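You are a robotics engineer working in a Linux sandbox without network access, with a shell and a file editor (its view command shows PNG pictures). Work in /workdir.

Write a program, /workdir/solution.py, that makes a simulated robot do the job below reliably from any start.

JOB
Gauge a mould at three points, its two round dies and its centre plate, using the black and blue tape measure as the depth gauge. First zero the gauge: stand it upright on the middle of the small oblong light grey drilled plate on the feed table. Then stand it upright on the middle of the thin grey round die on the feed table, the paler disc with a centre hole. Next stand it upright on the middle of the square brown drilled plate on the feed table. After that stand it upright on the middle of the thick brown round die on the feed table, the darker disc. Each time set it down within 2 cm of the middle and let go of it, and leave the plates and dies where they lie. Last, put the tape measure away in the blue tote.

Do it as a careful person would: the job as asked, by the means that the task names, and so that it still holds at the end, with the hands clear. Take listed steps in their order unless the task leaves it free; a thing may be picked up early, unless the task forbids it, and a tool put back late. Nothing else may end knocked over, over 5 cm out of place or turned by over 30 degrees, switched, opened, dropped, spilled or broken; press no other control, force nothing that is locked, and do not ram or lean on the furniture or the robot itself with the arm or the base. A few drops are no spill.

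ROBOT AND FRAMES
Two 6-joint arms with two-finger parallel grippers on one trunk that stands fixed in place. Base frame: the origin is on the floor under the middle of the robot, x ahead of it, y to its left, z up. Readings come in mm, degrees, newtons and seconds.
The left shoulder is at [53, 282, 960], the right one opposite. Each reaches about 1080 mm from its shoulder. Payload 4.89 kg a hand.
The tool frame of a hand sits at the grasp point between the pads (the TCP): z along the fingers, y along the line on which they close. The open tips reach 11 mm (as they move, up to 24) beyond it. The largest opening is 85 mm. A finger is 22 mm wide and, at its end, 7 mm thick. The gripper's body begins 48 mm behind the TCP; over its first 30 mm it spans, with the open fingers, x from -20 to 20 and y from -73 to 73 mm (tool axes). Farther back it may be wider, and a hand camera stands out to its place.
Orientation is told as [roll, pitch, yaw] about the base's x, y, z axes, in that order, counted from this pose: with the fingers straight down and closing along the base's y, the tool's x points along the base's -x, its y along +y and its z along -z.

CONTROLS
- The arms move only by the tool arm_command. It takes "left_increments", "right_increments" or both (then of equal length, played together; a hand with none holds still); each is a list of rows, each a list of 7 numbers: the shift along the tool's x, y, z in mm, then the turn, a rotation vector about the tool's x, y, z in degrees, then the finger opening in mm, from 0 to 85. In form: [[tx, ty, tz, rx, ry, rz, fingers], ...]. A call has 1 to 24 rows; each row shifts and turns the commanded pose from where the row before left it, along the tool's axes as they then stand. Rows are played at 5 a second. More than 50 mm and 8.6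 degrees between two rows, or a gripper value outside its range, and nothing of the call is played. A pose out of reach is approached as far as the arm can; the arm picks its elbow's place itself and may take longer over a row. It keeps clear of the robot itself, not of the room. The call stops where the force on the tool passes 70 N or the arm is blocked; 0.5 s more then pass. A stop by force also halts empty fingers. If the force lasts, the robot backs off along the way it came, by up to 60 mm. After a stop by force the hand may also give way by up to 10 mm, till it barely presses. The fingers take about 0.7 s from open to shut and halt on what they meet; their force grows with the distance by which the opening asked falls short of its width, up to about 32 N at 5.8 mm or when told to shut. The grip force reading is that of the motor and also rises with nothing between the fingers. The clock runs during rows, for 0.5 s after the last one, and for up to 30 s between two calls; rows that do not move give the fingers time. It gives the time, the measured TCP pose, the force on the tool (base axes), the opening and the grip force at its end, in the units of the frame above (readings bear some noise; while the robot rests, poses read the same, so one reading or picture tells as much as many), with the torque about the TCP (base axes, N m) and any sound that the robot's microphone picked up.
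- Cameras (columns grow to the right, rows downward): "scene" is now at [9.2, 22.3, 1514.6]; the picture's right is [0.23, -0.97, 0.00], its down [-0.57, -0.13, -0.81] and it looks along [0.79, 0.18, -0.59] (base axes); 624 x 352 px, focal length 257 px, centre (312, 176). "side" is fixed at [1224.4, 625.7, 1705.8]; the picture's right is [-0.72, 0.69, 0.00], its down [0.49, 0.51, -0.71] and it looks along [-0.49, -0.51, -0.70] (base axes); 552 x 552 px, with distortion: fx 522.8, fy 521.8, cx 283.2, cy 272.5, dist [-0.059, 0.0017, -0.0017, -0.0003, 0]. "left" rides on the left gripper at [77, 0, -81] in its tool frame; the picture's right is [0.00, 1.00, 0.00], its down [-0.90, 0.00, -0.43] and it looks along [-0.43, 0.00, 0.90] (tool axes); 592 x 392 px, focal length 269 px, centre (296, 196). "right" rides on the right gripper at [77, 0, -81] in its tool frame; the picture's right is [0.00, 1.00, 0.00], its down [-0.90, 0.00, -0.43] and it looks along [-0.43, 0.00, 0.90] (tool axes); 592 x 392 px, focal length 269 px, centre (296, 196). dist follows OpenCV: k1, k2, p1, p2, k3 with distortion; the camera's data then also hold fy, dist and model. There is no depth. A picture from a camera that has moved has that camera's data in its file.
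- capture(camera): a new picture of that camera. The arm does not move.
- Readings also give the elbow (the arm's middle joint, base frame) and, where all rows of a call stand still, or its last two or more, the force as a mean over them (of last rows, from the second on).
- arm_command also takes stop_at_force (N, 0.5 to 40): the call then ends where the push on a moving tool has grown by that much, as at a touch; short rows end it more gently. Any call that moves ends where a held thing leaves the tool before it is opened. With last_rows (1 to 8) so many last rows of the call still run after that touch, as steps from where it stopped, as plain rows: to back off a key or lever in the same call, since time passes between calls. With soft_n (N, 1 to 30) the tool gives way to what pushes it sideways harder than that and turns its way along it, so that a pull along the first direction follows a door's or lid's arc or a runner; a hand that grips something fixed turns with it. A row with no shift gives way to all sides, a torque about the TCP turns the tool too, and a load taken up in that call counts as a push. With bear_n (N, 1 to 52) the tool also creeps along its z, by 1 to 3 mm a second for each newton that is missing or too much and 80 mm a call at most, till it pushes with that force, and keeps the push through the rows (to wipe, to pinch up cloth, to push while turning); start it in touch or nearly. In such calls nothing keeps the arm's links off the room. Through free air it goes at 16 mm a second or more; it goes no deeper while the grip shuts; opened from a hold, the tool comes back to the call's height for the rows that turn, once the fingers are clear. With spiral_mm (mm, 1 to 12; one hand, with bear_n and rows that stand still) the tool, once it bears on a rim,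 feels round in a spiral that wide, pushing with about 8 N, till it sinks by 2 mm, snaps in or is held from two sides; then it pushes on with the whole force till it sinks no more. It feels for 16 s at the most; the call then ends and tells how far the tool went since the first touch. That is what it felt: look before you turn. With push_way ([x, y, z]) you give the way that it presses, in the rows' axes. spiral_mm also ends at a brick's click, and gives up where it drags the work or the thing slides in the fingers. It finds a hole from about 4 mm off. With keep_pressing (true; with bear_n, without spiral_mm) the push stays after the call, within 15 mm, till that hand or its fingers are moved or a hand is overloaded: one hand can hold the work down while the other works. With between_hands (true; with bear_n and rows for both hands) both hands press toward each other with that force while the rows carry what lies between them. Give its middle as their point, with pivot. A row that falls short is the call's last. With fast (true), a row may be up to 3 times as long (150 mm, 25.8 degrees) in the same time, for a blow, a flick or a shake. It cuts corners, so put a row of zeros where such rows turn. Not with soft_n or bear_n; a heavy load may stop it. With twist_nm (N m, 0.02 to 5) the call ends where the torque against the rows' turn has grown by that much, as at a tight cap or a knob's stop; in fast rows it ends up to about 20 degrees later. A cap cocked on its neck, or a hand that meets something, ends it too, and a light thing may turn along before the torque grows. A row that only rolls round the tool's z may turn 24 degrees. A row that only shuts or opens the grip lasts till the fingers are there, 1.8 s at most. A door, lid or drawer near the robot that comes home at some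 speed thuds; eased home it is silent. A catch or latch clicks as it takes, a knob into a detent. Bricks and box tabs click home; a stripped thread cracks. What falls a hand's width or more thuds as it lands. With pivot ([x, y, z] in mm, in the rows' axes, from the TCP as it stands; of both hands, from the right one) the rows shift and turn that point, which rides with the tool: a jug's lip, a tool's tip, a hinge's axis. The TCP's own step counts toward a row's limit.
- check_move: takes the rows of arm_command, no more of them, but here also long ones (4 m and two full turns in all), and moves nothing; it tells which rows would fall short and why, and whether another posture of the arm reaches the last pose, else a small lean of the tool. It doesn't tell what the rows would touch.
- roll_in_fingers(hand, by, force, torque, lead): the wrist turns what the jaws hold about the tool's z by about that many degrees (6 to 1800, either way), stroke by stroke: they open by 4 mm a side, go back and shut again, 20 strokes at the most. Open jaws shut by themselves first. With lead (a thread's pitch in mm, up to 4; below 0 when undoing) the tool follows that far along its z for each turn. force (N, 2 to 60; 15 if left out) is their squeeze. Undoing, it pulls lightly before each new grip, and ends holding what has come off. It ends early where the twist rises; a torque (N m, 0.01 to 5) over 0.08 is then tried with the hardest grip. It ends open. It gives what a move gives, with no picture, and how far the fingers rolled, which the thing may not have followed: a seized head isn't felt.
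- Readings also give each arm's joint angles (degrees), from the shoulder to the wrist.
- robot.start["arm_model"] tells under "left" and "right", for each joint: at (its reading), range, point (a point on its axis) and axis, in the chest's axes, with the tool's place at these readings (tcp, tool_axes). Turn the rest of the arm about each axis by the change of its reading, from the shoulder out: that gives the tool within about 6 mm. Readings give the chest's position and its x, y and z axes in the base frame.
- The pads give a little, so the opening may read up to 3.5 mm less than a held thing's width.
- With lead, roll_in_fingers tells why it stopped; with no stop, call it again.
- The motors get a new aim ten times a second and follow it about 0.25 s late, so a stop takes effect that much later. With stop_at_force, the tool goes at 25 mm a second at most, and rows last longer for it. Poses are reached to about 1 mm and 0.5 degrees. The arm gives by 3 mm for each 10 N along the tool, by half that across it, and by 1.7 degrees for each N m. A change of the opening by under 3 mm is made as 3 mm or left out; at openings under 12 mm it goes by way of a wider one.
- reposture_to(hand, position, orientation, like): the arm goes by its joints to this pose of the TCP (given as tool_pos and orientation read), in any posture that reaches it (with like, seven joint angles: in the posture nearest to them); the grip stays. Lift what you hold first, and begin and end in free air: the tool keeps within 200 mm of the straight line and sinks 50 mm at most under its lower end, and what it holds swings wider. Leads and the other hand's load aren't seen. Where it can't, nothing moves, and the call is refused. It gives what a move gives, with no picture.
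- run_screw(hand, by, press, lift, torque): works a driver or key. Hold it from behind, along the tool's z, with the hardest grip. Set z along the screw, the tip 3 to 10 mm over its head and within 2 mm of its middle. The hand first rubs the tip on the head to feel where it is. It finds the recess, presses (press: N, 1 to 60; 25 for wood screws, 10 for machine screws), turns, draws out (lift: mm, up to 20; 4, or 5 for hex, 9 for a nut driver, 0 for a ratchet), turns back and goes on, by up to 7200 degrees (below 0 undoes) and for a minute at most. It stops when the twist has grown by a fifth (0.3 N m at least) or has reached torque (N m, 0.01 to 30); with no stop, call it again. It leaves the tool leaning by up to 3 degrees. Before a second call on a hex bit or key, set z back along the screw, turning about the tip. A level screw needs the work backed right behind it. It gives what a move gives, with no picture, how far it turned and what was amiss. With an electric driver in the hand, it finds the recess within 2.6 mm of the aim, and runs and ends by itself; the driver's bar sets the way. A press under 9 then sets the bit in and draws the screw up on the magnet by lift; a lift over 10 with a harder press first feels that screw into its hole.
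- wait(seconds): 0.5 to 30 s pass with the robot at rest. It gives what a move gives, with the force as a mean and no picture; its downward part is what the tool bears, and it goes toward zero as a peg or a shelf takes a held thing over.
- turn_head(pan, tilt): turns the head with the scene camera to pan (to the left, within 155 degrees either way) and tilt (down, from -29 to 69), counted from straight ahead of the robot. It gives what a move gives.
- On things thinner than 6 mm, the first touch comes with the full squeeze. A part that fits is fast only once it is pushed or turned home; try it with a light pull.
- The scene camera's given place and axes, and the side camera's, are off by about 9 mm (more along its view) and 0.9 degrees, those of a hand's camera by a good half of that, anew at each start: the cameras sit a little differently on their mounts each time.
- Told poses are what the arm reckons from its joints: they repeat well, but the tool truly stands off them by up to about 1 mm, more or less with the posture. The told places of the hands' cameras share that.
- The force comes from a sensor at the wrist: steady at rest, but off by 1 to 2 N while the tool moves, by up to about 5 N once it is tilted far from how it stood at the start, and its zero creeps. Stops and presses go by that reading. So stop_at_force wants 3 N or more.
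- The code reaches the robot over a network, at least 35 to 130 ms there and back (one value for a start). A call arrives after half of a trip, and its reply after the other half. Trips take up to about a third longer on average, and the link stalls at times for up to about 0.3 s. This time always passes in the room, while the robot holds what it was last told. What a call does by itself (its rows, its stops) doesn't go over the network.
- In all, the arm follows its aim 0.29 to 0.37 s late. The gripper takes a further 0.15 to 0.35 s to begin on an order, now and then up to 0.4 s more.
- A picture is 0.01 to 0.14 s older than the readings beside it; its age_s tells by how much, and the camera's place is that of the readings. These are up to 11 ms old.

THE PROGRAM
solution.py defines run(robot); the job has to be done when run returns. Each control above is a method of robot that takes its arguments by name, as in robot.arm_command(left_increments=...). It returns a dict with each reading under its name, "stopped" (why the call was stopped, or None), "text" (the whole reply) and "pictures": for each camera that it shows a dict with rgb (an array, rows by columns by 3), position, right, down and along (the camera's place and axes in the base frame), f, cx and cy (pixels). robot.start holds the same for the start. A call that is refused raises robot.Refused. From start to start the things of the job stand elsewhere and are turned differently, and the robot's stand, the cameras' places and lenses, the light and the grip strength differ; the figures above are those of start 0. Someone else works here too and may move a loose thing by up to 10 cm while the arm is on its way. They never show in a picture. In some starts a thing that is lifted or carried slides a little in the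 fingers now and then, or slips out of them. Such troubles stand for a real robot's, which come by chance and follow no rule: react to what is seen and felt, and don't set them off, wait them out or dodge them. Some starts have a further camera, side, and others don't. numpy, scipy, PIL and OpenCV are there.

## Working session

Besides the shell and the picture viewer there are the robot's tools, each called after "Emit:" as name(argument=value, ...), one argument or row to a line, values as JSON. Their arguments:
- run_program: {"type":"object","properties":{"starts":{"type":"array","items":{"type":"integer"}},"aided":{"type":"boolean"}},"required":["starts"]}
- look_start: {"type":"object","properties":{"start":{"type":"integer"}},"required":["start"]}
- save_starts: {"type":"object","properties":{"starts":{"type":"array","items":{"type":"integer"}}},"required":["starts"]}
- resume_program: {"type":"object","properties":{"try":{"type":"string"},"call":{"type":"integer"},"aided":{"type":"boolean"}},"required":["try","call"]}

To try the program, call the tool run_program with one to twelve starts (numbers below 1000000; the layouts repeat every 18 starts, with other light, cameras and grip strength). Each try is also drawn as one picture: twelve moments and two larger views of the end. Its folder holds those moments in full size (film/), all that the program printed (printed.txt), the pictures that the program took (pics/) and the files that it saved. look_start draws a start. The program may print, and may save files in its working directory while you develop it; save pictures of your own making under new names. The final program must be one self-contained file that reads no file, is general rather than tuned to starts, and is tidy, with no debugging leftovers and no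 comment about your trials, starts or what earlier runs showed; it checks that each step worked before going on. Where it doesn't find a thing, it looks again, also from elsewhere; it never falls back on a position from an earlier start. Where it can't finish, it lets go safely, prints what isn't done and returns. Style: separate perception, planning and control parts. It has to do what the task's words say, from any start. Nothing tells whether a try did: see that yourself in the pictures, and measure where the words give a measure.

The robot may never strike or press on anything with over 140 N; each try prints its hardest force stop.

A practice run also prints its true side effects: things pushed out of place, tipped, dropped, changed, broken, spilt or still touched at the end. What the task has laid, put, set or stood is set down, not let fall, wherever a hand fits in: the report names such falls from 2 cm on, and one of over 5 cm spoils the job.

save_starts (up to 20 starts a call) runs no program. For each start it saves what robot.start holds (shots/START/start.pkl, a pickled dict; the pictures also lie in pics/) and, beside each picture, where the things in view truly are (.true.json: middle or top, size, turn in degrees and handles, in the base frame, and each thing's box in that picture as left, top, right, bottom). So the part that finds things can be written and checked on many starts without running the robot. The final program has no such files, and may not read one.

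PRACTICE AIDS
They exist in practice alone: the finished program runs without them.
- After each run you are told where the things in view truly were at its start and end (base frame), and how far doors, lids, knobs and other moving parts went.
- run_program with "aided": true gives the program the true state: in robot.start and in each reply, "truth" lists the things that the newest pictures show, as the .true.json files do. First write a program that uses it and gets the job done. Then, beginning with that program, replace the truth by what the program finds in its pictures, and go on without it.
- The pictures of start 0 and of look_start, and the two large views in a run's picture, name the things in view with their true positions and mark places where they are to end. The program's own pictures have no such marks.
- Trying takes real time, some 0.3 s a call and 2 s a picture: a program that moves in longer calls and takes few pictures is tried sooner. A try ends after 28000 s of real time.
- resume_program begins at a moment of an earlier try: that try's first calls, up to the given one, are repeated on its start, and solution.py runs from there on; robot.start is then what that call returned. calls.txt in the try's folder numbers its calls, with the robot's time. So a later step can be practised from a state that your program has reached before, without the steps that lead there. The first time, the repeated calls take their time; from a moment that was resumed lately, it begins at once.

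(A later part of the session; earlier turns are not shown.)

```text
left go [778.  26. 977.] 289.0 20.0 err [-0.9  0.5 -0.7] [ 0.2 -0.1 -0.4] [14.3, 39.6, 0.0, 65.7, 116.4, 73.2, 124.6] [-0.6, -0.3, -1.8] 32.1 127.6
   TAPE held4 [777.0, 27.0, 968.0] [72.0, 32.0, 67.0] -71.0 1 [934.0, 1002.0]
left go [688. 286. 977.] 310.0 20.0 err [-0.7  0.  -0.1] [-0.1 -0.1  0. ] [-6.4, 16.1, 0.0, 101.8, 129.5, 73.5, 125.3] [-0.9, 0.0, -2.1] 32.1 130.4
   TAPE over4 [687.0, 287.0, 966.0] [72.0, 32.0, 67.0] -50.0 3 [931.0, 1001.0]
left go [688. 286. 847.] 310.0 20.0 err [ 0.6 -0.1 -0.3] [ 0.1 -0.1  0.1] [-6.4, 27.3, 0.0, 109.0, 147.7, 73.4, 125.4] [-0.6, 0.7, -2.1] 32.1 132.6
   TAPE near4 [688.0, 287.0, 836.0] [72.0, 32.0, 67.0] -50.0 3 [800.0, 871.0]
STOPPED stopped in row 8 (left hand): the force on the tool changed by as much as was asked; the commanded pose now lies on the row's line, as far along as the tool got
left go [688. 286. 814.] 310.0 20.0 err [ 0.3  0.4 15.4] [-0.   0.   0.1] [-6.4, 29.0, 0.0, 109.6, 150.0, 73.4, 125.3] [-0.6, 0.6, -0.9] 32.1 134.9
grip 60 60.5 0.1 [-0.6, 0.3, 1.6] 136.4 None
left go [688.3 286.3 959.5] 310.0 20.0 err [-0.7  0.   0.2] [-0.   0.   0.1] [-6.4, 17.3, 0.0, 103.1, 131.8, 73.4, 125.4] [-1.2, 0.9, 0.4] 60.5 138.5
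grip 85 85.3 0.1 [-1.2, 0.7, 0.9] 140.1 None
   TAPE after4 [688.0, 286.0, 817.0] [72.0, 32.0, 67.0] -50.0 1 [784.0, 851.0]
END 5

start 3: the program ran to its end; ended at 126 s after 94 calls; force stops 0; side effects: none; picture: runs/003_start3/film.png
truly, at the start (base frame, mm): tape measure middle [683.0, -43.0, 813.0], turned -90.0 degrees; drilled plate middle [634.0, -191.0, 789.0], turned -17.0 degrees; round die middle [799.0, -295.0, 794.0], turned 93.0 degrees; drilled plate middle [924.0, -142.0, 789.0], turned -11.0 degrees; round die middle [780.0, 29.0, 800.0], turned 9.0 degrees; dispatch tote middle [793.0, 273.0, 840.0], turned -80.0 degrees
truly, at the end (base frame, mm): tape measure middle [793.0, 273.0, 817.0], turned -85.0 degrees; drilled plate middle [634.0, -191.0, 789.0], turned -17.0 degrees; round die middle [799.0, -295.0, 794.0], turned 93.0 degrees; drilled plate middle [924.0, -142.0, 789.0], turned -11.0 degrees; round die middle [780.0, 29.0, 800.0], turned 9.0 degrees; dispatch tote middle [793.0, 273.0, 840.0], turned -80.0 degrees; lid middle [980.0, 405.0, 990.0], turned -90.0 degrees; steel cup middle [975.0, 310.0, 825.0], turned -90.0 degrees; water bottle middle [980.0, 405.0, 886.0], turned -90.0 degrees; bench scale tare button middle [1054.0, 235.0, 799.0], slid to -0.0 (shut 0.0, open 2.0); bench scale middle [1140.0, 290.0, 789.0], turned -90.0 degrees; reject bin middle [1140.0, 80.0, 842.0], turned -90.0 degrees; miscut sheet middle [1140.0, 80.0, 784.0], turned 0.0 degrees
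truly, parts that move: emergency stop knob slides from 0 (shut) to 8 (open) mm: 0 at the start, 0 to 0 on the way, 0 at the end; start button slides from 0 (shut) to 5 (open) mm: -0 at the start, -0 to -0 on the way, -0 at the end; stop button slides from 0 (shut) to 5 (open) mm: -0 at the start, -0 to -0 on the way, -0 at the end; mode selector turns from 0 (shut) to 60 (open) degrees: 0 at the start, 0 to 0 on the way, 0 at the end; counter reset button slides from 0 (shut) to 5 (open) mm: -0 at the start, -0 to -0 on the way, -0 at the end; bench scale tare button slides from 0 (shut) to 2 (open) mm: -0 at the start, -0 to -0 on the way, -0 at the end
780.3  29.5 990.6] 75.0 20.0 err [-0.1  0.1  0.2] [-0.2  0.3 -0. ] [18.1, 44.1, 0.0, 55.5, 110.5, 73.5, 124.7] [-0.4, 0.0, -0.2] 60.5 93.5
grip 85 85.3 0.1 [-0.5, 0.0, -0.3] 94.8 None
   TAPE after3 [780.0, 30.0, 853.0] [72.0, 32.0, 67.0] -105.0 0 [819.0, 886.0]
right go [ 780.    29.7 1100. ] 75.0 20.0 err [ 0.2 -1.1 -0.2] [-0.  -0.4  0.1] [18.0, 42.9, 0.0, 41.9, 96.2, 73.0, 124.6] [0.1, 0.7, -0.2] 85.3 96.2
right go [ 420. -330. 1200.] 180 0 err [-1.7  2.1  0.1] [ 0.1 -0.1 -0. ] [-6.9, -19.0, 0.0, 97.1, 78.0, 89.9, -6.9] [0.3, 0.2, 0.0] 85.3 100.1
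left go [780.  30. 991.] 255.0 20.0 err [ 2.8  2.8 -1. ] [ 0.3 -0.   0.7] [12.8, 45.8, 0.0, 49.7, 94.4, 70.0, 88.3] [0.5, -0.3, -0.1] 85.3 104.6
   TAPE pre4 [780.0, 30.0, 853.0] [72.0, 32.0, 67.0] -105.0 0 [819.0, 886.0]
left go [780.  30. 921.] 255.0 20.0 err [0.4 0.2 0.6] [-0.2 -0.2  0. ] [13.0, 47.3, 0.0, 57.3, 104.1, 69.8, 87.9] [0.4, -0.7, 0.4] 85.3 105.9
   TAPE low4 [780.0, 30.0, 853.0] [72.0, 32.0, 67.0] -105.0 0 [819.0, 886.0]
left go [780.  30. 861.] 255.0 20.0 err [ 0.2 -0.2 -0.4] [-0.   0.2  0.1] [13.2, 50.4, 0.0, 60.8, 110.6, 70.2, 88.1] [0.7, -0.8, 0.4] 85.3 107.5
grip 0 31.9 35.9 [0.6, -0.7, 0.4] 110.2 None
left go [780.  30. 977.] 255.0 20.0 err [-0.3 -0.4 -0.7] [-0.   0.2  0.1] [13.2, 45.6, 0.0, 52.0, 97.0, 70.3, 88.1] [0.5, -0.1, -3.0] 31.9 112.1
   TAPE held4 [780.0, 30.0, 968.0] [72.0, 32.0, 67.0] -105.0 0 [934.0, 1002.0]
left go [793. 273. 977.] 275.0 20.0 err [ 1.  -0.5 -1. ] [ 0.3 -0.2 -0.3] [-5.5, 34.5, 0.0, 71.2, 105.3, 69.8, 89.1] [0.5, -0.2, -2.8] 31.9 115.5
   TAPE over4 [794.0, 273.0, 965.0] [72.0, 32.0, 67.0] -85.0 4 [928.0, 1001.0]
left go [793. 273. 847.] 275.0 20.0 err [ 0.7 -0.4  0.3] [-0.1 -0.2  0.1] [-5.5, 41.5, 0.0, 79.9, 121.3, 69.8, 89.6] [0.6, -0.4, -2.2] 31.9 117.7
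   TAPE near4 [794.0, 273.0, 836.0] [72.0, 32.0, 67.0] -85.0 4 [799.0, 872.0]
STOPPED stopped in row 8 (left hand): the force on the tool changed by as much as was asked; the commanded pose now lies on the row's line, as far along as the tool got
left go [793. 273. 814.] 275.0 20.0 err [ 0.1 -0.3 16.8] [-0.   0.3  0.1] [-5.4, 42.6, 0.0, 80.5, 123.0, 70.3, 89.8] [0.4, -0.3, -2.5] 31.9 120.1
grip 60 60.5 0.1 [0.3, -0.6, 0.3] 122.2 None
left go [792.7 273.9 961.2] 275.0 20.0 err [-0.4  0.7 -0.7] [-0.1 -0.1  0.1] [-5.7, 34.7, 0.0, 73.3, 108.0, 69.9, 89.5] [0.8, -0.6, -0.3] 60.5 124.1
grip 85 85.3 0.0 [0.3, -0.3, -0.4] 125.6 None
   TAPE after4 [793.0, 273.0, 817.0] [72.0, 32.0, 67.0] -85.0 1 [784.0, 851.0]
END 5

start 4: the program crashed; ended at 115 s after 92 calls; force stops 0; side effects: tape was dropped, not set down; tape measure was let fall 12 cm into its place; picture: runs/003_start4/film.png
truly, at the start (base frame, mm): tape measure middle [710.0, -121.0, 813.0], turned -90.0 degrees; drilled plate middle [632.0, -264.0, 789.0], turned 131.0 degrees; round die middle [906.0, -291.0, 794.0], turned 29.0 degrees; drilled plate middle [840.0, -140.0, 789.0], turned -90.0 degrees; round die middle [843.0, 36.0, 800.0], turned -74.0 degrees; dispatch tote middle [652.0, 297.0, 840.0], turned -58.0 degrees; emergency stop knob middle [835.0, -420.0, 869.0], slid to 0.0 (shut 0.0, open 8.0); start button middle [820.0, -485.0, 852.0], slid to -0.0 (shut 0.0, open 5.0); stop button middle [820.0, -535.0, 852.0], slid to -0.0 (shut 0.0, open 5.0); lid middle [930.0, 405.0, 990.0], turned -90.0 degrees
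truly, at the end (base frame, mm): tape measure middle [941.0, 151.0, 796.0], turned 60.0 degrees; drilled plate middle [632.0, -264.0, 789.0], turned 131.0 degrees; round die middle [906.0, -291.0, 794.0], turned 29.0 degrees; drilled plate middle [840.0, -140.0, 789.0], turned -90.0 degrees; round die middle [843.0, 36.0, 800.0], turned -74.0 degrees; dispatch tote middle [652.0, 297.0, 840.0], turned -58.0 degrees; bench scale tare button middle [1004.0, 235.0, 799.0], slid to -0.0 (shut 0.0, open 2.0); reject bin middle [1095.0, 78.0, 843.0], turned -90.0 degrees; steel cup middle [925.0, 310.0, 825.0], turned -90.0 degrees; miscut sheet middle [1092.0, 79.0, 784.0], turned 0.0 degrees; lid middle [930.0, 405.0, 990.0], turned -90.0 degrees; water bottle middle [930.0, 405.0, 886.0], turned -90.0 degrees; bench scale middle [1090.0, 290.0, 789.0], turned -90.0 degrees; sponge middle [1150.0, -80.0, 796.0]; felt dauber middle [1150.0, -190.0, 825.0], turned -90.0 degrees
truly, parts that move: emergency stop knob slides from 0 (shut) to 8 (open) mm: 0 at the start, 0 to 0 on the way, 0 at the end; start button slides from 0 (shut) to 5 (open) mm: -0 at the start, -0 to -0 on the way, -0 at the end; stop button slides from 0 (shut) to 5 (open) mm: -0 at the start, -0 to -0 on the way, -0 at the end; mode selector turns from 0 (shut) to 60 (open) degrees: 0 at the start, 0 to 0 on the way, 0 at the end; bench scale tare button slides from 0 (shut) to 2 (open) mm: -0 at the start, -0 to -0 on the way, -0 at the end
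43.0, 36.0, 853.0] [72.0, 32.0, 67.0] -110.0 1 [819.0, 886.0]
right go [843.  36. 861.] 70.0 20.0 err [ 0.2 -0.3  0.2] [-0.   0.1  0.1] [17.5, 58.3, 0.0, 48.9, 119.6, 74.3, 129.1] [1.1, -0.1, -0.2] 85.2 102.3
grip 0 32.0 34.8 [1.2, 0.0, -0.1] 104.0 None
STOPPED stopped in row 6 (right hand): the held thing left the tool; the commanded pose is now the measured one
right go [843.  36. 977.] 70.0 20.0 err [0.2 0.3 0.5] [ 0.3  0.  -0.4] [17.6, 54.1, 0.0, 39.8, 106.6, 74.5, 129.7] [0.8, -0.6, -0.3] 0.0 106.1
LOST stopped in row 6 (right hand): the held thing left the tool; the commanded pose is now the measured one
grip 85 84.8 0.1 [0.5, -0.7, -0.4] 110.1 None
   TAPE lost [941.0, 151.0, 796.0] [72.0, 32.0, 67.0] 60.0 90 [780.0, 812.0]
   MOVED lost reject bin125 [1090.0, 80.0, 842.0] [1095.0, 78.0, 843.0] -90.0 -90.0
   MOVED lost miscut sheet1 [1090.0, 80.0, 784.0] [1092.0, 79.0, 784.0] 0.0 0.0
   TAPE lost [941.0, 151.0, 796.0] [72.0, 32.0, 67.0] 60.0 90 [780.0, 812.0]
right go [ 843.2   36.3 1057. ] 70.0 20.0 err [-0.1 -0.1  0.2] [0.1 0.1 0.1] [17.5, 55.1, 0.0, 26.0, 93.7, 74.4, 129.2] [0.9, -0.6, -0.3] 84.8 111.5
NOT UPRIGHT
right go [941. 151. 926.] 40.0 25 err [-50.3 -58.2  65.3] [-6.1  2.2 13.5] [20.6, 72.6, 0.0, 3.5, 95.2, 77.4, 148.0] [0.5, 0.0, -0.2] 84.8 112.8
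   TAPE fallen [941.0, 151.0, 796.0] [72.0, 32.0, 67.0] 60.0 90 [780.0, 812.0]
right go [941. 151. 926.] 90.0 10 err [-45.  -50.9  56.5] [ 12.7 -12.6 -41.5] [21.7, 72.3, 0.0, 6.1, 99.8, 80.6, 156.8] [-0.2, -1.0, -0.4] 84.8 114.3
   TAPE fallen [941.0, 151.0, 796.0] [72.0, 32.0, 67.0] 60.0 90 [780.0, 812.0]
Traceback (most recent call last):
  File "solution.py", line 124, in run
    go(cur,c+[0,0,130],hd,ln);snap(cur,'fallen')
    ~~^^^^^^^^^^^^^^^^^^^^^^^
  File "solution.py", line 108, in go
    return h.go(p,unwrap(h.side,p,heading,lean),lean,**kw)
           ~~~~^^^^^^^^^^^^^^^^^^^^^^^^^^^^^^^^^^^^^^^^^^^
  File "solution.py", line 30, in go
    r=s.robot.arm_command(**{s.side+'_increments':s.rows(poses[i:i+24])},**kw);s.take(r)
Refused: row 1 steps farther than a row can; nothing moved

start 5: the program ran to its end; ended at 102 s after 90 calls; force stops 0; side effects: none; picture: runs/003_start5/film.png
truly, at the start (base frame, mm): tape measure middle [734.0, -64.0, 813.0], turned -90.0 degrees; drilled plate middle [603.0, -207.0, 789.0], turned 177.0 degrees; round die middle [856.0, -309.0, 794.0], turned -20.0 degrees; drilled plate middle [840.0, -140.0, 789.0], turned -90.0 degrees; round die middle [843.0, 19.0, 800.0], turned -114.0 degrees; dispatch tote middle [726.0, 208.0, 840.0], turned -178.0 degrees; emergency stop knob middle [835.0, -420.0, 869.0], slid to 0.0 (shut 0.0, open 8.0); start button middle [820.0, -485.0, 852.0], slid to -0.0 (shut 0.0, open 5.0); stop button middle [820.0, -535.0, 852.0], slid to -0.0 (shut 0.0, open 5.0)
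truly, at the end (base frame, mm): tape measure middle [726.0, 210.0, 817.0], turned -95.0 degrees; drilled plate middle [603.0, -207.0, 789.0], turned 177.0 degrees; round die middle [856.0, -309.0, 794.0], turned -20.0 degrees; drilled plate middle [840.0, -140.0, 789.0], turned -90.0 degrees; round die middle [843.0, 19.0, 800.0], turned -114.0 degrees; dispatch tote middle [726.0, 208.0, 840.0], turned -178.0 degrees; steel cup middle [925.0, 310.0, 825.0], turned -90.0 degrees; lid middle [930.0, 405.0, 990.0], turned -90.0 degrees; water bottle middle [930.0, 405.0, 886.0], turned -90.0 degrees; bench scale tare button middle [1004.0, 235.0, 799.0], slid to -0.0 (shut 0.0, open 2.0); bench scale middle [1090.0, 290.0, 789.0], turned -90.0 degrees; reject bin middle [1090.0, 80.0, 842.0], turned -90.0 degrees; miscut sheet middle [1090.0, 80.0, 784.0], turned 0.0 degrees
truly, parts that move: emergency stop knob slides from 0 (shut) to 8 (open) mm: 0 at the start, 0 to 0 on the way, 0 at the end; start button slides from 0 (shut) to 5 (open) mm: -0 at the start, -0 to -0 on the way, -0 at the end; stop button slides from 0 (shut) to 5 (open) mm: -0 at the start, -0 to -0 on the way, -0 at the end; mode selector turns from 0 (shut) to 60 (open) degrees: 0 at the start, 0 to 0 on the way, 0 at the end; bench scale tare button slides from 0 (shut) to 2 (open) mm: -0 at the start, -0 to -0 on the way, -0 at the end
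anged by as much as was asked; the commanded pose now lies on the row's line, as far along as the tool got
right go [843.  19. 846.] 75.0 20.0 err [ 0.6  0.2 14.8] [-0.4 -0.2  0.2] [16.0, 57.8, 0.0, 49.4, 117.7, 72.6, 122.3] [0.6, -0.7, -0.9] 32.0 78.0
grip 60 60.4 0.1 [0.7, -0.6, 1.2] 79.4 None
right go [843.6  19.2 990.8] 75.0 20.0 err [-1.2  0.1 -0.5] [ 0.4  0.1 -0.1] [16.2, 53.1, 0.0, 39.2, 103.3, 73.3, 122.9] [0.4, -0.5, -0.1] 60.4 81.3
grip 85 85.2 0.0 [0.3, -0.2, 0.1] 82.8 None
   TAPE after3 [844.0, 19.0, 853.0] [72.0, 32.0, 67.0] -105.0 1 [819.0, 886.0]
right go [844.  19. 991.] 75.0 20.0 err [ 0.4  0.6 -0.4] [-0.   0.3 -0.2] [16.2, 53.9, 0.0, 37.5, 101.9, 73.2, 122.9] [0.3, -0.3, 0.3] 85.2 83.7
   TAPE pre4 [844.0, 19.0, 853.0] [72.0, 32.0, 67.0] -105.0 1 [819.0, 886.0]
right go [844.  19. 921.] 75.0 20.0 err [0.2 0.3 1.4] [-0.4 -0.2  0.3] [16.0, 55.2, 0.0, 45.2, 110.9, 72.6, 122.3] [0.0, -0.3, 0.8] 85.2 84.8
   TAPE low4 [844.0, 19.0, 853.0] [72.0, 32.0, 67.0] -105.0 1 [819.0, 886.0]
right go [844.  19. 861.] 75.0 20.0 err [-0.4 -0.4 -0.9] [0.4 0.1 0. ] [16.1, 57.6, 0.0, 50.0, 118.6, 73.3, 122.8] [0.8, -0.8, 0.8] 85.2 86.3
grip 0 32.0 25.7 [1.4, -0.9, 0.9] 88.0 None
right go [844.  19. 977.] 75.0 20.0 err [ 0.9 -0.5  0.3] [-0.3 -0.1 -0.3] [16.0, 54.0, 0.0, 39.4, 103.8, 72.7, 122.8] [0.5, -0.2, -2.9] 32.0 89.8
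   TAPE held4 [846.0, 19.0, 970.0] [72.0, 32.0, 67.0] -105.0 0 [936.0, 1004.0]
right go [726. 208. 977.] 85.0 20.0 err [-0.4 -0.5 -0.6] [0.3 0.1 0.1] [30.7, 56.4, 0.0, 35.3, 103.8, 74.1, 127.3] [1.2, -0.8, -2.8] 32.0 92.1
   TAPE over4 [726.0, 208.0, 969.0] [72.0, 32.0, 67.0] -95.0 0 [935.0, 1003.0]
right go [726. 208. 847.] 85.0 20.0 err [-0.1  0.4 -0.7] [0.2 0.1 0.1] [30.7, 61.0, 0.0, 45.8, 118.9, 74.1, 127.3] [0.1, -0.3, -1.8] 32.0 94.2
   TAPE near4 [727.0, 209.0, 839.0] [72.0, 32.0, 67.0] -95.0 0 [805.0, 873.0]
STOPPED stopped in row 10 (right hand): the force on the tool changed by as much as was asked; the commanded pose now lies on the row's line, as far along as the tool got
right go [726. 208. 814.] 85.0 20.0 err [ 0.   0.6 11.1] [-0.4 -0.2 -0.1] [30.5, 62.3, 0.0, 46.4, 120.5, 73.4, 127.3] [0.5, -0.5, -1.1] 32.0 96.9
grip 60 60.4 0.1 [0.6, -0.2, 0.4] 98.4 None
right go [726.  208.6 955.1] 85.0 20.0 err [-0.4 -0.7 -0.4] [0.1 0.3 0.1] [30.7, 56.9, 0.0, 37.5, 106.4, 74.2, 127.3] [0.7, -0.3, 0.4] 60.4 100.2
grip 85 85.2 0.0 [0.8, 0.0, 0.6] 101.5 None
   TAPE after4 [726.0, 210.0, 817.0] [72.0, 32.0, 67.0] -95.0 1 [784.0, 851.0]
END 5

start 6: the program ran to its end; ended at 145 s after 109 calls; force stops 0; side effects: none; picture: runs/003_start6/film.png
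truly, at the start (base frame, mm): tape measure middle [625.0, 100.0, 813.0], turned -90.0 degrees; drilled plate middle [577.0, -130.0, 789.0], turned -132.0 degrees; round die middle [834.0, -201.0, 794.0], turned 138.0 degrees; drilled plate middle [840.0, -40.0, 789.0], turned -90.0 degrees; round die middle [831.0, 117.0, 800.0], turned -175.0 degrees; dispatch tote middle [675.0, 387.0, 840.0], turned 74.0 degrees; emergency stop knob middle [835.0, -320.0, 869.0], slid to 0.0 (shut 0.0, open 8.0)
truly, at the end (base frame, mm): tape measure middle [675.0, 387.0, 817.0], turned -100.0 degrees; drilled plate middle [577.0, -130.0, 789.0], turned -132.0 degrees; round die middle [834.0, -201.0, 794.0], turned 138.0 degrees; drilled plate middle [840.0, -40.0, 789.0], turned -90.0 degrees; round die middle [831.0, 117.0, 800.0], turned -175.0 degrees; dispatch tote middle [675.0, 387.0, 840.0], turned 74.0 degrees; lid middle [930.0, 505.0, 990.0], turned -90.0 degrees; steel cup middle [925.0, 410.0, 825.0], turned -90.0 degrees; water bottle middle [930.0, 505.0, 886.0], turned -90.0 degrees; bench scale tare button middle [1004.0, 335.0, 799.0], slid to -0.0 (shut 0.0, open 2.0); bench scale middle [1090.0, 390.0, 789.0], turned -90.0 degrees
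truly, parts that move: emergency stop knob slides from 0 (shut) to 8 (open) mm: 0 at the start, 0 to 0 on the way, 0 at the end; bench scale tare button slides from 0 (shut) to 2 (open) mm: -0 at the start, -0 to -0 on the way, -0 at the end; start button slides from 0 (shut) to 5 (open) mm: -0 at the start, -0 to -0 on the way, -0 at the end; stop button slides from 0 (shut) to 5 (open) mm: -0 at the start, -0 to -0 on the way, -0 at the end; mode selector turns from 0 (shut) to 60 (open) degrees: 0 at the start, 0 to 0 on the way, 0 at the end
.0 err [-0.8 -0.1 -0.2] [ 0.2 -0.2 -0.2] [22.9, 55.6, 0.0, 37.4, 113.6, 75.3, 145.7] [0.7, -0.8, -0.4] 60.4 109.2
grip 85 85.2 0.1 [0.8, -1.0, -0.2] 110.8 None
   TAPE after3 [831.0, 119.0, 853.0] [72.0, 32.0, 67.0] -120.0 1 [819.0, 886.0]
right go [ 830.2  116.7 1100. ] 60.0 25.0 err [-0.6 -0.1 -0.4] [-0.  -0.1  0.3] [22.8, 58.9, 0.0, 15.7, 95.1, 75.1, 145.2] [0.8, -1.4, -0.1] 85.2 112.2
right go [ 420. -330. 1200.] 180 0 err [-1.   2.3  1.6] [ 0.2  0.  -0.2] [-6.9, -18.9, 0.0, 96.9, 77.9, 89.8, -6.7] [0.2, 0.9, -0.3] 85.2 116.5
left go [831. 119. 991.] 60.0 20.0 err [0.6 0.3 0.3] [-0.  -0.3  0. ] [17.7, 48.4, 0.0, 46.1, 99.1, 109.8, -103.1] [0.1, -1.0, -0.4] 85.2 126.2
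   TAPE pre4 [831.0, 119.0, 853.0] [72.0, 32.0, 67.0] -120.0 1 [819.0, 886.0]
left go [831. 119. 921.] 60.0 20.0 err [-0.3 -0.3  1.2] [0.1 0.4 0. ] [17.6, 50.2, 0.0, 53.1, 107.8, 109.1, -103.2] [0.2, -1.5, -0.5] 85.2 127.4
   TAPE low4 [831.0, 119.0, 853.0] [72.0, 32.0, 67.0] -120.0 1 [819.0, 886.0]
left go [831. 119. 861.] 60.0 20.0 err [ 0.3 -0.3 -0.1] [ 0.1 -0.3 -0. ] [17.8, 53.2, 0.0, 56.9, 114.7, 109.8, -103.1] [0.2, -1.7, -0.5] 85.2 128.9
grip 0 31.9 25.5 [-0.7, -1.6, -0.3] 130.6 None
left go [831. 119. 977.] 60.0 20.0 err [ 0.6  0.3 -0.2] [-0.3  0.1 -0.1] [17.6, 48.9, 0.0, 47.3, 100.4, 109.5, -103.2] [0.1, -2.1, -3.0] 31.9 132.6
   TAPE held4 [831.0, 119.0, 969.0] [72.0, 32.0, 67.0] -120.0 0 [935.0, 1003.0]
left go [675. 387. 977.] 80.0 20.0 err [-0.6  0.2 -0.7] [0.4 0.3 0.3] [-2.0, 19.1, 0.0, 95.9, 119.7, 109.2, -102.6] [0.5, 0.0, -3.5] 31.9 135.5
   TAPE over4 [674.0, 387.0, 968.0] [72.0, 32.0, 67.0] -100.0 1 [934.0, 1002.0]
left go [675. 387. 847.] 80.0 20.0 err [0.2 0.4 0. ] [-0.2  0.   0.1] [-1.9, 29.2, 0.0, 103.0, 136.2, 109.6, -102.5] [0.1, -1.4, -2.7] 31.9 137.7
   TAPE near4 [675.0, 387.0, 839.0] [72.0, 32.0, 67.0] -100.0 0 [805.0, 873.0]
STOPPED stopped in row 10 (left hand): the force on the tool changed by as much as was asked; the commanded pose now lies on the row's line, as far along as the tool got
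left go [675. 387. 814.] 80.0 20.0 err [-0.2  0.3 11.8] [ 0.1 -0.1 -0.2] [-1.8, 31.2, 0.0, 104.0, 139.6, 109.7, -102.8] [-0.6, -0.8, -1.6] 31.9 140.3
grip 60 60.4 0.0 [-0.7, -1.0, 0.8] 141.8 None
left go [674.8 387.4 955.9] 80.0 20.0 err [-0.6 -0.2 -0.5] [ 0.1 -0.1 -0.2] [-1.9, 20.5, 0.0, 97.3, 122.2, 109.6, -102.8] [0.4, -0.7, 0.1] 60.4 143.7
grip 85 85.2 0.1 [0.4, -1.2, 0.1] 145.3 None
   TAPE after4 [675.0, 387.0, 817.0] [72.0, 32.0, 67.0] -100.0 1 [784.0, 851.0]
END 5

start 7: the program crashed; ended at 76 s after 51 calls; force stops 0; side effects: tape is still touched; picture: runs/003_start7/film.png
truly, at the start (base frame, mm): tape measure middle [684.0, 15.0, 813.0], turned -90.0 degrees; drilled plate middle [669.0, -135.0, 789.0], turned -54.0 degrees; round die middle [888.0, -215.0, 795.0], turned -44.0 degrees; drilled plate middle [890.0, -40.0, 789.0], turned -90.0 degrees; round die middle [946.0, 114.0, 800.0], turned 27.0 degrees; dispatch tote middle [745.0, 367.0, 840.0], turned -1.0 degrees
truly, at the end (base frame, mm): tape measure middle [887.0, -181.0, 889.0], turned -57.0 degrees; drilled plate middle [669.0, -135.0, 789.0], turned -54.0 degrees; round die middle [888.0, -215.0, 795.0], turned -44.0 degrees; drilled plate middle [890.0, -40.0, 789.0], turned -90.0 degrees; round die middle [946.0, 114.0, 800.0], turned 27.0 degrees; dispatch tote middle [745.0, 367.0, 840.0], turned -1.0 degrees; emergency stop knob middle [885.0, -320.0, 869.0], slid to 0.0 (shut 0.0, open 8.0); start button middle [870.0, -385.0, 852.0], slid to -0.0 (shut 0.0, open 5.0); stop button middle [870.0, -435.0, 852.0], slid to -0.0 (shut 0.0, open 5.0); oil pad tin middle [1150.0, -180.0, 791.0], turned -90.0 degrees; mode selector middle [880.0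, -500.0, 854.0], turned to 0.0 degrees (shut 0.0, open 60.0); felt dauber middle [1200.0, -90.0, 825.0], turned -90.0 degrees; steel blank middle [1052.0, -516.0, 879.0], turned -91.0 degrees; strapped blank bundle middle [1053.0, -514.0, 859.0], turned -92.0 degrees; strapped blank bundle middle [1053.0, -514.0, 828.0], turned -92.0 degrees; strapped blank bundle middle [1052.0, -514.0, 796.0], turned -92.0 degrees
truly, parts that move: emergency stop knob slides from 0 (shut) to 8 (open) mm: 0 at the start, 0 to 0 on the way, 0 at the end; start button slides from 0 (shut) to 5 (open) mm: -0 at the start, -0 to -0 on the way, -0 at the end; stop button slides from 0 (shut) to 5 (open) mm: -0 at the start, -0 to -0 on the way, -0 at the end; mode selector turns from 0 (shut) to 60 (open) degrees: 0 at the start, 0 to 0 on the way, 0 at the end
0 -92.0
   MOVED after1 strapped blank bundle32 [1053.0, -514.0, 828.0] [1052.0, -514.0, 796.0] -92.0 -92.0
right go [ 889. -215.  980.] 75.0 30.0 err [-0.7 -0.1  0.3] [-0.   0.2  0.1] [-3.3, 46.2, 0.0, 54.8, 107.6, 60.9, 103.4] [-0.6, 0.4, -0.3] 85.1 66.9
   TAPE pre2 [889.0, -215.0, 842.0] [72.0, 32.0, 67.0] -105.0 2 [807.0, 877.0]
   MOVED pre2 strapped blank bundle32 [1052.0, -514.0, 796.0] [1053.0, -514.0, 828.0] -92.0 -92.0
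   MOVED pre2 strapped blank bundle32 [1053.0, -514.0, 828.0] [1052.0, -514.0, 796.0] -92.0 -92.0
right go [ 889. -215.  910.] 75.0 30.0 err [0.7 0.1 0.4] [-0.   0.1  0.1] [-3.3, 49.4, 0.0, 59.7, 115.7, 60.8, 103.3] [-0.6, 0.1, -0.4] 85.1 68.3
   TAPE low2 [889.0, -215.0, 842.0] [72.0, 32.0, 67.0] -105.0 2 [807.0, 877.0]
   MOVED low2 strapped blank bundle32 [1052.0, -514.0, 796.0] [1053.0, -514.0, 828.0] -92.0 -92.0
   MOVED low2 strapped blank bundle32 [1053.0, -514.0, 828.0] [1052.0, -514.0, 796.0] -92.0 -92.0
right go [ 889. -215.  850.] 75.0 30.0 err [-0.3  0.  -0.9] [-0.   0.1  0.1] [-3.3, 52.8, 0.0, 62.8, 122.2, 60.8, 103.3] [-0.7, 0.1, -0.6] 85.1 70.0
grip 0 31.9 20.7 [0.2, 1.4, -0.3] 71.8 None
right go [ 889. -215.  897.] 75.0 30.0 err [-0.2  0.5  0.1] [-0.2 -0.1  0. ] [-3.3, 50.0, 0.0, 60.6, 117.1, 60.6, 103.3] [-0.6, 0.5, -3.2] 31.9 73.2
   TAPE held2 [889.0, -215.0, 890.0] [72.0, 32.0, 67.0] -105.0 2 [855.0, 925.0]
   MOVED held2 strapped blank bundle32 [1052.0, -514.0, 796.0] [1053.0, -514.0, 828.0] -92.0 -92.0
   MOVED held2 strapped blank bundle32 [1053.0, -514.0, 828.0] [1052.0, -514.0, 796.0] -92.0 -92.0
Traceback (most recent call last):
  File "solution.py", line 141, in run
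    if lost(go(h,[g[0],g[1],z],h1,le,step=30)):continue
            ~~^^^^^^^^^^^^^^^^^^^^^^^^^^^^^^^
  File "solution.py", line 108, in go
    return h.go(p,unwrap(h.side,p,heading,lean),lean,**kw)
           ~~~~^^^^^^^^^^^^^^^^^^^^^^^^^^^^^^^^^^^^^^^^^^^
  File "solution.py", line 30, in go
    r=s.robot.arm_command(**{s.side+'_increments':s.rows(poses[i:i+24])},**kw);s.take(r)
Refused: row 1 steps farther than a row can; nothing moved

start 8: the program ran to its end; ended at 124 s after 93 calls; force stops 0; side effects: none; picture: runs/003_start8/film.png
truly, at the start (base frame, mm): tape measure middle [751.0, 26.0, 813.0], turned -90.0 degrees; drilled plate middle [644.0, -189.0, 789.0], turned -88.0 degrees; round die middle [787.0, -258.0, 794.0], turned -160.0 degrees; drilled plate middle [890.0, -90.0, 789.0], turned -90.0 degrees; round die middle [904.0, 92.0, 800.0], turned 97.0 degrees; dispatch tote middle [679.0, 388.0, 840.0], turned -7.0 degrees
truly, at the end (base frame, mm): tape measure middle [679.0, 388.0, 817.0], turned -115.0 degrees; drilled plate middle [644.0, -189.0, 789.0], turned -88.0 degrees; round die middle [787.0, -258.0, 794.0], turned -160.0 degrees; drilled plate middle [890.0, -90.0, 789.0], turned -90.0 degrees; round die middle [904.0, 92.0, 800.0], turned 97.0 degrees; dispatch tote middle [679.0, 388.0, 840.0], turned -7.0 degrees; lid middle [980.0, 455.0, 990.0], turned -90.0 degrees; water bottle middle [980.0, 455.0, 886.0], turned -90.0 degrees; steel cup middle [975.0, 360.0, 825.0], turned -90.0 degrees; bench scale tare button middle [1054.0, 285.0, 799.0], slid to -0.0 (shut 0.0, open 2.0)
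truly, parts that move: emergency stop knob slides from 0 (shut) to 8 (open) mm: 0 at the start, 0 to 0 on the way, 0 at the end; bench scale tare button slides from 0 (shut) to 2 (open) mm: -0 at the start, -0 to -0 on the way, -0 at the end; start button slides from 0 (shut) to 5 (open) mm: -0 at the start, -0 to -0 on the way, -0 at the end; stop button slides from 0 (shut) to 5 (open) mm: -0 at the start, -0 to -0 on the way, -0 at the end; mode selector turns from 0 (shut) to 60 (open) degrees: 0 at the start, 0 to 0 on the way, 0 at the end; counter reset button slides from 0 (shut) to 5 (open) mm: -0 at the start, -0 to -0 on the way, -0 at the end
] 45.0 35.0 err [-0.8 -0.2 -0.7] [ 0.1 -0.2  0.1] [20.0, 59.6, 0.0, 36.3, 128.6, 76.0, 159.1] [0.4, 0.1, -1.0] 60.5 85.9
grip 85 85.1 0.0 [0.5, -0.1, -0.9] 87.5 None
   TAPE after3 [903.0, 92.0, 853.0] [72.0, 32.0, 67.0] -135.0 1 [819.0, 886.0]
right go [ 902.9   92.2 1100. ] 45.0 35.0 err [ 0.3  0.3 -0.1] [-0.1  0.2 -0. ] [20.0, 62.2, 0.0, 14.8, 109.2, 76.0, 159.1] [0.6, -0.1, -0.7] 85.1 89.0
right go [ 420. -330. 1200.] 180 0 err [-0.1 -0.8 -0.6] [0.2 0.2 0.2] [-7.4, -19.1, 0.0, 97.4, 78.4, 89.8, -7.6] [1.3, 0.2, -0.2] 85.1 93.7
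left go [903.  92. 991.] 45.0 20.0 err [0.5 0.7 0. ] [-0.3 -0.1 -0.1] [17.4, 62.5, 0.0, 20.7, 92.6, 107.8, -119.1] [-1.1, 0.0, -0.3] 85.1 103.9
   TAPE pre4 [903.0, 92.0, 853.0] [72.0, 32.0, 67.0] -135.0 1 [819.0, 886.0]
left go [903.  92. 921.] 45.0 20.0 err [-0.2 -0.3  0.5] [0.2 0.1 0.2] [17.4, 61.7, 0.0, 32.6, 104.0, 107.4, -119.0] [-1.8, -0.1, -0.2] 85.1 105.1
   TAPE low4 [903.0, 92.0, 853.0] [72.0, 32.0, 67.0] -135.0 1 [819.0, 886.0]
left go [903.  92. 861.] 45.0 20.0 err [0.3 0.3 0.1] [0.2 0.2 0.2] [17.3, 63.6, 0.0, 37.7, 111.0, 107.4, -119.0] [-1.0, -0.4, 0.1] 85.1 106.8
grip 0 31.9 35.4 [-2.2, -0.2, 0.1] 108.5 None
left go [903.  92. 977.] 45.0 20.0 err [ 0.  -0.3  0.6] [-0.   0.1  0.1] [17.4, 61.8, 0.0, 24.1, 95.4, 107.6, -119.0] [-1.1, -0.3, -3.3] 31.9 110.5
   TAPE held4 [903.0, 92.0, 969.0] [72.0, 32.0, 67.0] -135.0 0 [936.0, 1003.0]
left go [679. 388. 977.] 65.0 20.0 err [ 0.9  0.5 -0.7] [ 0.2 -0.3 -0.3] [-2.6, 17.9, 0.0, 99.1, 126.9, 107.9, -119.4] [-1.3, 0.1, -2.7] 31.9 114.0
   TAPE over4 [680.0, 388.0, 968.0] [72.0, 32.0, 67.0] -115.0 1 [934.0, 1002.0]
left go [679. 388. 847.] 65.0 20.0 err [0.  0.4 0.5] [-0.1  0.3  0.2] [-2.8, 28.3, 0.0, 106.3, 144.0, 107.4, -119.0] [-1.0, -0.3, -2.8] 31.9 116.2
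   TAPE near4 [679.0, 388.0, 839.0] [72.0, 32.0, 67.0] -115.0 1 [805.0, 873.0]
STOPPED stopped in row 10 (left hand): the force on the tool changed by as much as was asked; the commanded pose now lies on the row's line, as far along as the tool got
left go [679. 388. 814.] 65.0 20.0 err [-0.1 -0.1 11.7] [ 0.  -0.1 -0.1] [-2.6, 30.5, 0.0, 107.2, 147.3, 107.7, -119.3] [-1.7, -0.2, -1.8] 31.9 118.9
grip 60 60.5 0.0 [-1.6, 0.0, 0.2] 120.3 None
left go [678.9 388.  955.7] 65.0 20.0 err [-0.6 -0.7 -0.1] [ 0.  -0.1 -0.1] [-2.6, 19.1, 0.0, 100.8, 129.5, 107.7, -119.2] [-1.6, 0.0, -0.2] 60.5 122.2
grip 85 85.1 0.0 [-1.7, -0.1, -0.2] 123.6 None
   TAPE after4 [679.0, 388.0, 817.0] [72.0, 32.0, 67.0] -115.0 1 [784.0, 851.0]
END 5
```

```bash
cd /workdir; for i in 0 1 2 3 4 5 6 7 8; do echo "== $i"; grep -E 'MOVED|LOST' runs/003_start$i/printed.txt | grep -v strapped | cut -c1-140; grep -E 'TAPE over' runs/003_start$i/printed.txt | awk '{printf "%s z%s t%s | ", $2,$5,$10}'; echo; grep -E '^grip 0' runs/003_start$i/printed.txt | awk '{printf "%s/%s ", $3,$4}'; echo; done; grep -E 'TAPE' runs/003_start2/printed.txt | head -14 | cut -c1-100
```

```text
== 0
   MOVED over1 steel blank1 [1102.0, -565.0, 876.0] [1102.0, -566.0, 879.0] -91.0 -91.0
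   MOVED near1 steel blank1 [1102.0, -566.0, 879.0] [1102.0, -565.0, 876.0] -91.0 -91.0
   MOVED near1 steel blank1 [1102.0, -565.0, 876.0] [1102.0, -566.0, 879.0] -91.0 -91.0
   MOVED after1 steel blank1 [1102.0, -566.0, 879.0] [1102.0, -565.0, 876.0] -91.0 -91.0
   MOVED after1 steel blank1 [1102.0, -565.0, 876.0] [1102.0, -566.0, 879.0] -91.0 -91.0
   MOVED pre2 steel blank1 [1102.0, -566.0, 879.0] [1102.0, -565.0, 876.0] -91.0 -91.0
   MOVED pre2 steel blank1 [1102.0, -565.0, 876.0] [1102.0, -566.0, 879.0] -91.0 -91.0
   MOVED low2 steel blank1 [1102.0, -566.0, 879.0] [1102.0, -565.0, 876.0] -91.0 -91.0
   MOVED low2 steel blank1 [1102.0, -565.0, 876.0] [1102.0, -566.0, 879.0] -91.0 -91.0
   MOVED held2 steel blank1 [1102.0, -566.0, 879.0] [1102.0, -565.0, 876.0] -91.0 -91.0
   MOVED held2 steel blank1 [1102.0, -565.0, 876.0] [1102.0, -566.0, 879.0] -91.0 -91.0
over0 z889.0] t1 | over1 z889.0] t1 | over2 z889.0] t1 | over3 z891.0] t0 | over4 z969.0] t0 | 
32.0/31.8 32.0/31.4 32.0/31.6 32.0/32.0 32.0/31.4 
== 1
LOST stopped in row 3 (right hand): the held thing left the tool; the commanded pose is now the measured one
LOST stopped in row 1 (right hand): the held thing left the tool; the commanded pose is now the measured one
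    print('LOST',r['stopped']);robot.wait(seconds=1.5);h.grip(85);upd(robot.capture(camera='scene'),'lost');snap(h,'lost');h.go(h.p+[0,0,80]
over0 z891.0] t0 | over1 z887.0] t4 | over2 z890.0] t0 | 
32.1/43.1 32.1/42.8 32.1/42.5 32.1/42.8 32.1/42.9 
== 2
   MOVED over1 steel blank1 [1002.0, -615.0, 876.0] [1002.0, -616.0, 879.0] -91.0 -91.0
   MOVED near1 steel blank1 [1002.0, -616.0, 879.0] [1002.0, -615.0, 876.0] -91.0 -91.0
   MOVED near1 steel blank1 [1002.0, -615.0, 876.0] [1002.0, -616.0, 879.0] -91.0 -91.0
   MOVED after1 steel blank1 [1002.0, -616.0, 879.0] [1002.0, -615.0, 876.0] -91.0 -91.0
   MOVED after1 steel blank1 [1002.0, -615.0, 876.0] [1002.0, -616.0, 879.0] -91.0 -91.0
   MOVED pre2 steel blank1 [1002.0, -616.0, 879.0] [1002.0, -615.0, 876.0] -91.0 -91.0
   MOVED pre2 steel blank1 [1002.0, -615.0, 876.0] [1002.0, -616.0, 879.0] -91.0 -91.0
   MOVED low2 steel blank1 [1002.0, -616.0, 879.0] [1002.0, -615.0, 876.0] -91.0 -91.0
   MOVED low2 steel blank1 [1002.0, -615.0, 876.0] [1002.0, -616.0, 879.0] -91.0 -91.0
   MOVED held2 steel blank1 [1002.0, -616.0, 879.0] [1002.0, -615.0, 876.0] -91.0 -91.0
   MOVED held2 steel blank1 [1002.0, -615.0, 876.0] [1002.0, -616.0, 879.0] -91.0 -91.0
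LOST stopped in row 5 (right hand): the held thing left the tool; the commanded pose is now the measured one
   MOVED pre2 steel blank1 [1002.0, -616.0, 879.0] [1002.0, -615.0, 876.0] -91.0 -91.0
   MOVED pre2 steel blank1 [1002.0, -615.0, 876.0] [1002.0, -616.0, 879.0] -91.0 -91.0
   MOVED low2 steel blank1 [1002.0, -616.0, 879.0] [1002.0, -615.0, 876.0] -91.0 -91.0
   MOVED low2 steel blank1 [1002.0, -615.0, 876.0] [1002.0, -616.0, 879.0] -91.0 -91.0
   MOVED held2 steel blank1 [1002.0, -616.0, 879.0] [1002.0, -615.0, 876.0] -91.0 -91.0
   MOVED held2 steel blank1 [1002.0, -615.0, 876.0] [1002.0, -616.0, 879.0] -91.0 -91.0
over0 z890.0] t1 | over1 z888.0] t0 | over2 z890.0] t0 | over3 z890.0] t1 | over4 z966.0] t3 | 
32.1/32.3 32.1/31.6 32.1/31.5 32.1/32.2 32.1/32.3 32.1/31.7 
== 3
over0 z856.0] t1 | over1 z886.0] t4 | over2 z890.0] t0 | over3 z889.0] t1 | over4 z965.0] t4 | 
31.9/35.5 31.9/36.0 31.9/36.0 31.9/36.4 31.9/35.9 
== 4
   MOVED over1 steel blank1 [640.0, -700.0, 780.0] [1002.0, -616.0, 879.0] -90.0 -91.0
LOST stopped in row 6 (right hand): the held thing left the tool; the commanded pose is now the measured one
   MOVED lost reject bin125 [1090.0, 80.0, 842.0] [1095.0, 78.0, 843.0] -90.0 -90.0
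   MOVED lost miscut sheet1 [1090.0, 80.0, 784.0] [1092.0, 79.0, 784.0] 0.0 0.0
over0 z889.0] t1 | over1 z890.0] t0 | over2 z891.0] t1 | over3 z891.0] t0 | 
32.0/34.4 32.0/35.0 32.0/34.5 32.0/34.7 32.0/34.8 
== 5
over0 z891.0] t0 | over1 z889.0] t0 | over2 z890.0] t1 | over3 z889.0] t1 | over4 z969.0] t0 | 
32.0/26.0 32.0/25.8 32.0/25.8 32.0/25.9 32.0/25.7 
== 6
LOST stopped in row 6 (right hand): the held thing left the tool; the commanded pose is now the measured one
over0 z888.0] t1 | over1 z890.0] t0 | over2 z889.0] t0 | over3 z889.0] t1 | over4 z968.0] t1 | 
31.9/26.0 31.9/25.9 31.9/25.5 31.9/25.5 31.9/25.7 31.9/25.5 
== 7
over0 z891.0] t0 | over1 z890.0] t1 | 
31.9/20.9 31.9/21.3 31.9/20.7 
== 8
   MOVED over1 steel blank1 [1052.0, -564.0, 876.0] [1052.0, -566.0, 879.0] -91.0 -91.0
   MOVED near1 steel blank1 [1052.0, -566.0, 878.0] [1051.0, -565.0, 876.0] -91.0 -92.0
   MOVED near1 steel blank1 [1052.0, -564.0, 876.0] [1052.0, -566.0, 879.0] -91.0 -91.0
   MOVED after1 steel blank1 [1052.0, -566.0, 879.0] [1051.0, -565.0, 876.0] -91.0 -92.0
   MOVED after1 steel blank1 [1052.0, -564.0, 876.0] [1052.0, -566.0, 879.0] -91.0 -91.0
   MOVED pre2 steel blank1 [1052.0, -566.0, 879.0] [1051.0, -565.0, 876.0] -91.0 -92.0
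   MOVED pre2 steel blank1 [1052.0, -564.0, 876.0] [1052.0, -566.0, 879.0] -91.0 -91.0
   MOVED low2 steel blank1 [1052.0, -566.0, 879.0] [1051.0, -565.0, 876.0] -91.0 -92.0
   MOVED low2 steel blank1 [1052.0, -564.0, 876.0] [1052.0, -566.0, 879.0] -91.0 -91.0
   MOVED held2 steel blank1 [1052.0, -566.0, 878.0] [1051.0, -565.0, 876.0] -91.0 -92.0
   MOVED held2 steel blank1 [1052.0, -564.0, 876.0] [1052.0, -566.0, 879.0] -91.0 -91.0
over0 z889.0] t0 | over1 z891.0] t1 | over2 z890.0] t1 | over3 z888.0] t0 | over4 z968.0] t1 | 
31.9/35.6 31.9/35.6 31.9/35.5 31.9/35.7 31.9/35.4 
   TAPE  [733.0, -100.0, 813.0] [72.0, 32.0, 67.0] -90.0 1 [780.0, 847.0]
   TAPE survey [733.0, -100.0, 813.0] [72.0, 32.0, 67.0] -90.0 1 [780.0, 847.0]
   TAPE survey [733.0, -100.0, 813.0] [72.0, 32.0, 67.0] -90.0 1 [780.0, 847.0]
   TAPE pre0 [733.0, -100.0, 813.0] [72.0, 32.0, 67.0] -90.0 1 [780.0, 847.0]
   TAPE low0 [733.0, -100.0, 813.0] [72.0, 32.0, 67.0] -90.0 1 [780.0, 847.0]
   TAPE held0 [733.0, -101.0, 889.0] [72.0, 32.0, 67.0] -90.0 1 [856.0, 923.0]
   TAPE over0 [674.0, -253.0, 890.0] [72.0, 32.0, 67.0] -100.0 1 [856.0, 924.0]
   TAPE near0 [675.0, -254.0, 850.0] [72.0, 32.0, 67.0] -100.0 0 [816.0, 884.0]
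   TAPE after0 [675.0, -254.0, 831.0] [72.0, 32.0, 67.0] -100.0 1 [798.0, 865.0]
   TAPE pre1 [675.0, -254.0, 831.0] [72.0, 32.0, 67.0] -100.0 1 [798.0, 865.0]
   TAPE low1 [675.0, -254.0, 831.0] [72.0, 32.0, 67.0] -100.0 1 [798.0, 865.0]
   TAPE held1 [675.0, -254.0, 889.0] [72.0, 32.0, 67.0] -99.0 0 [855.0, 923.0]
   TAPE over1 [918.0, -276.0, 888.0] [72.0, 32.0, 67.0] -100.0 0 [854.0, 922.0]
   TAPE near1 [917.0, -275.0, 860.0] [72.0, 32.0, 67.0] -100.0 0 [826.0, 893.0]
```

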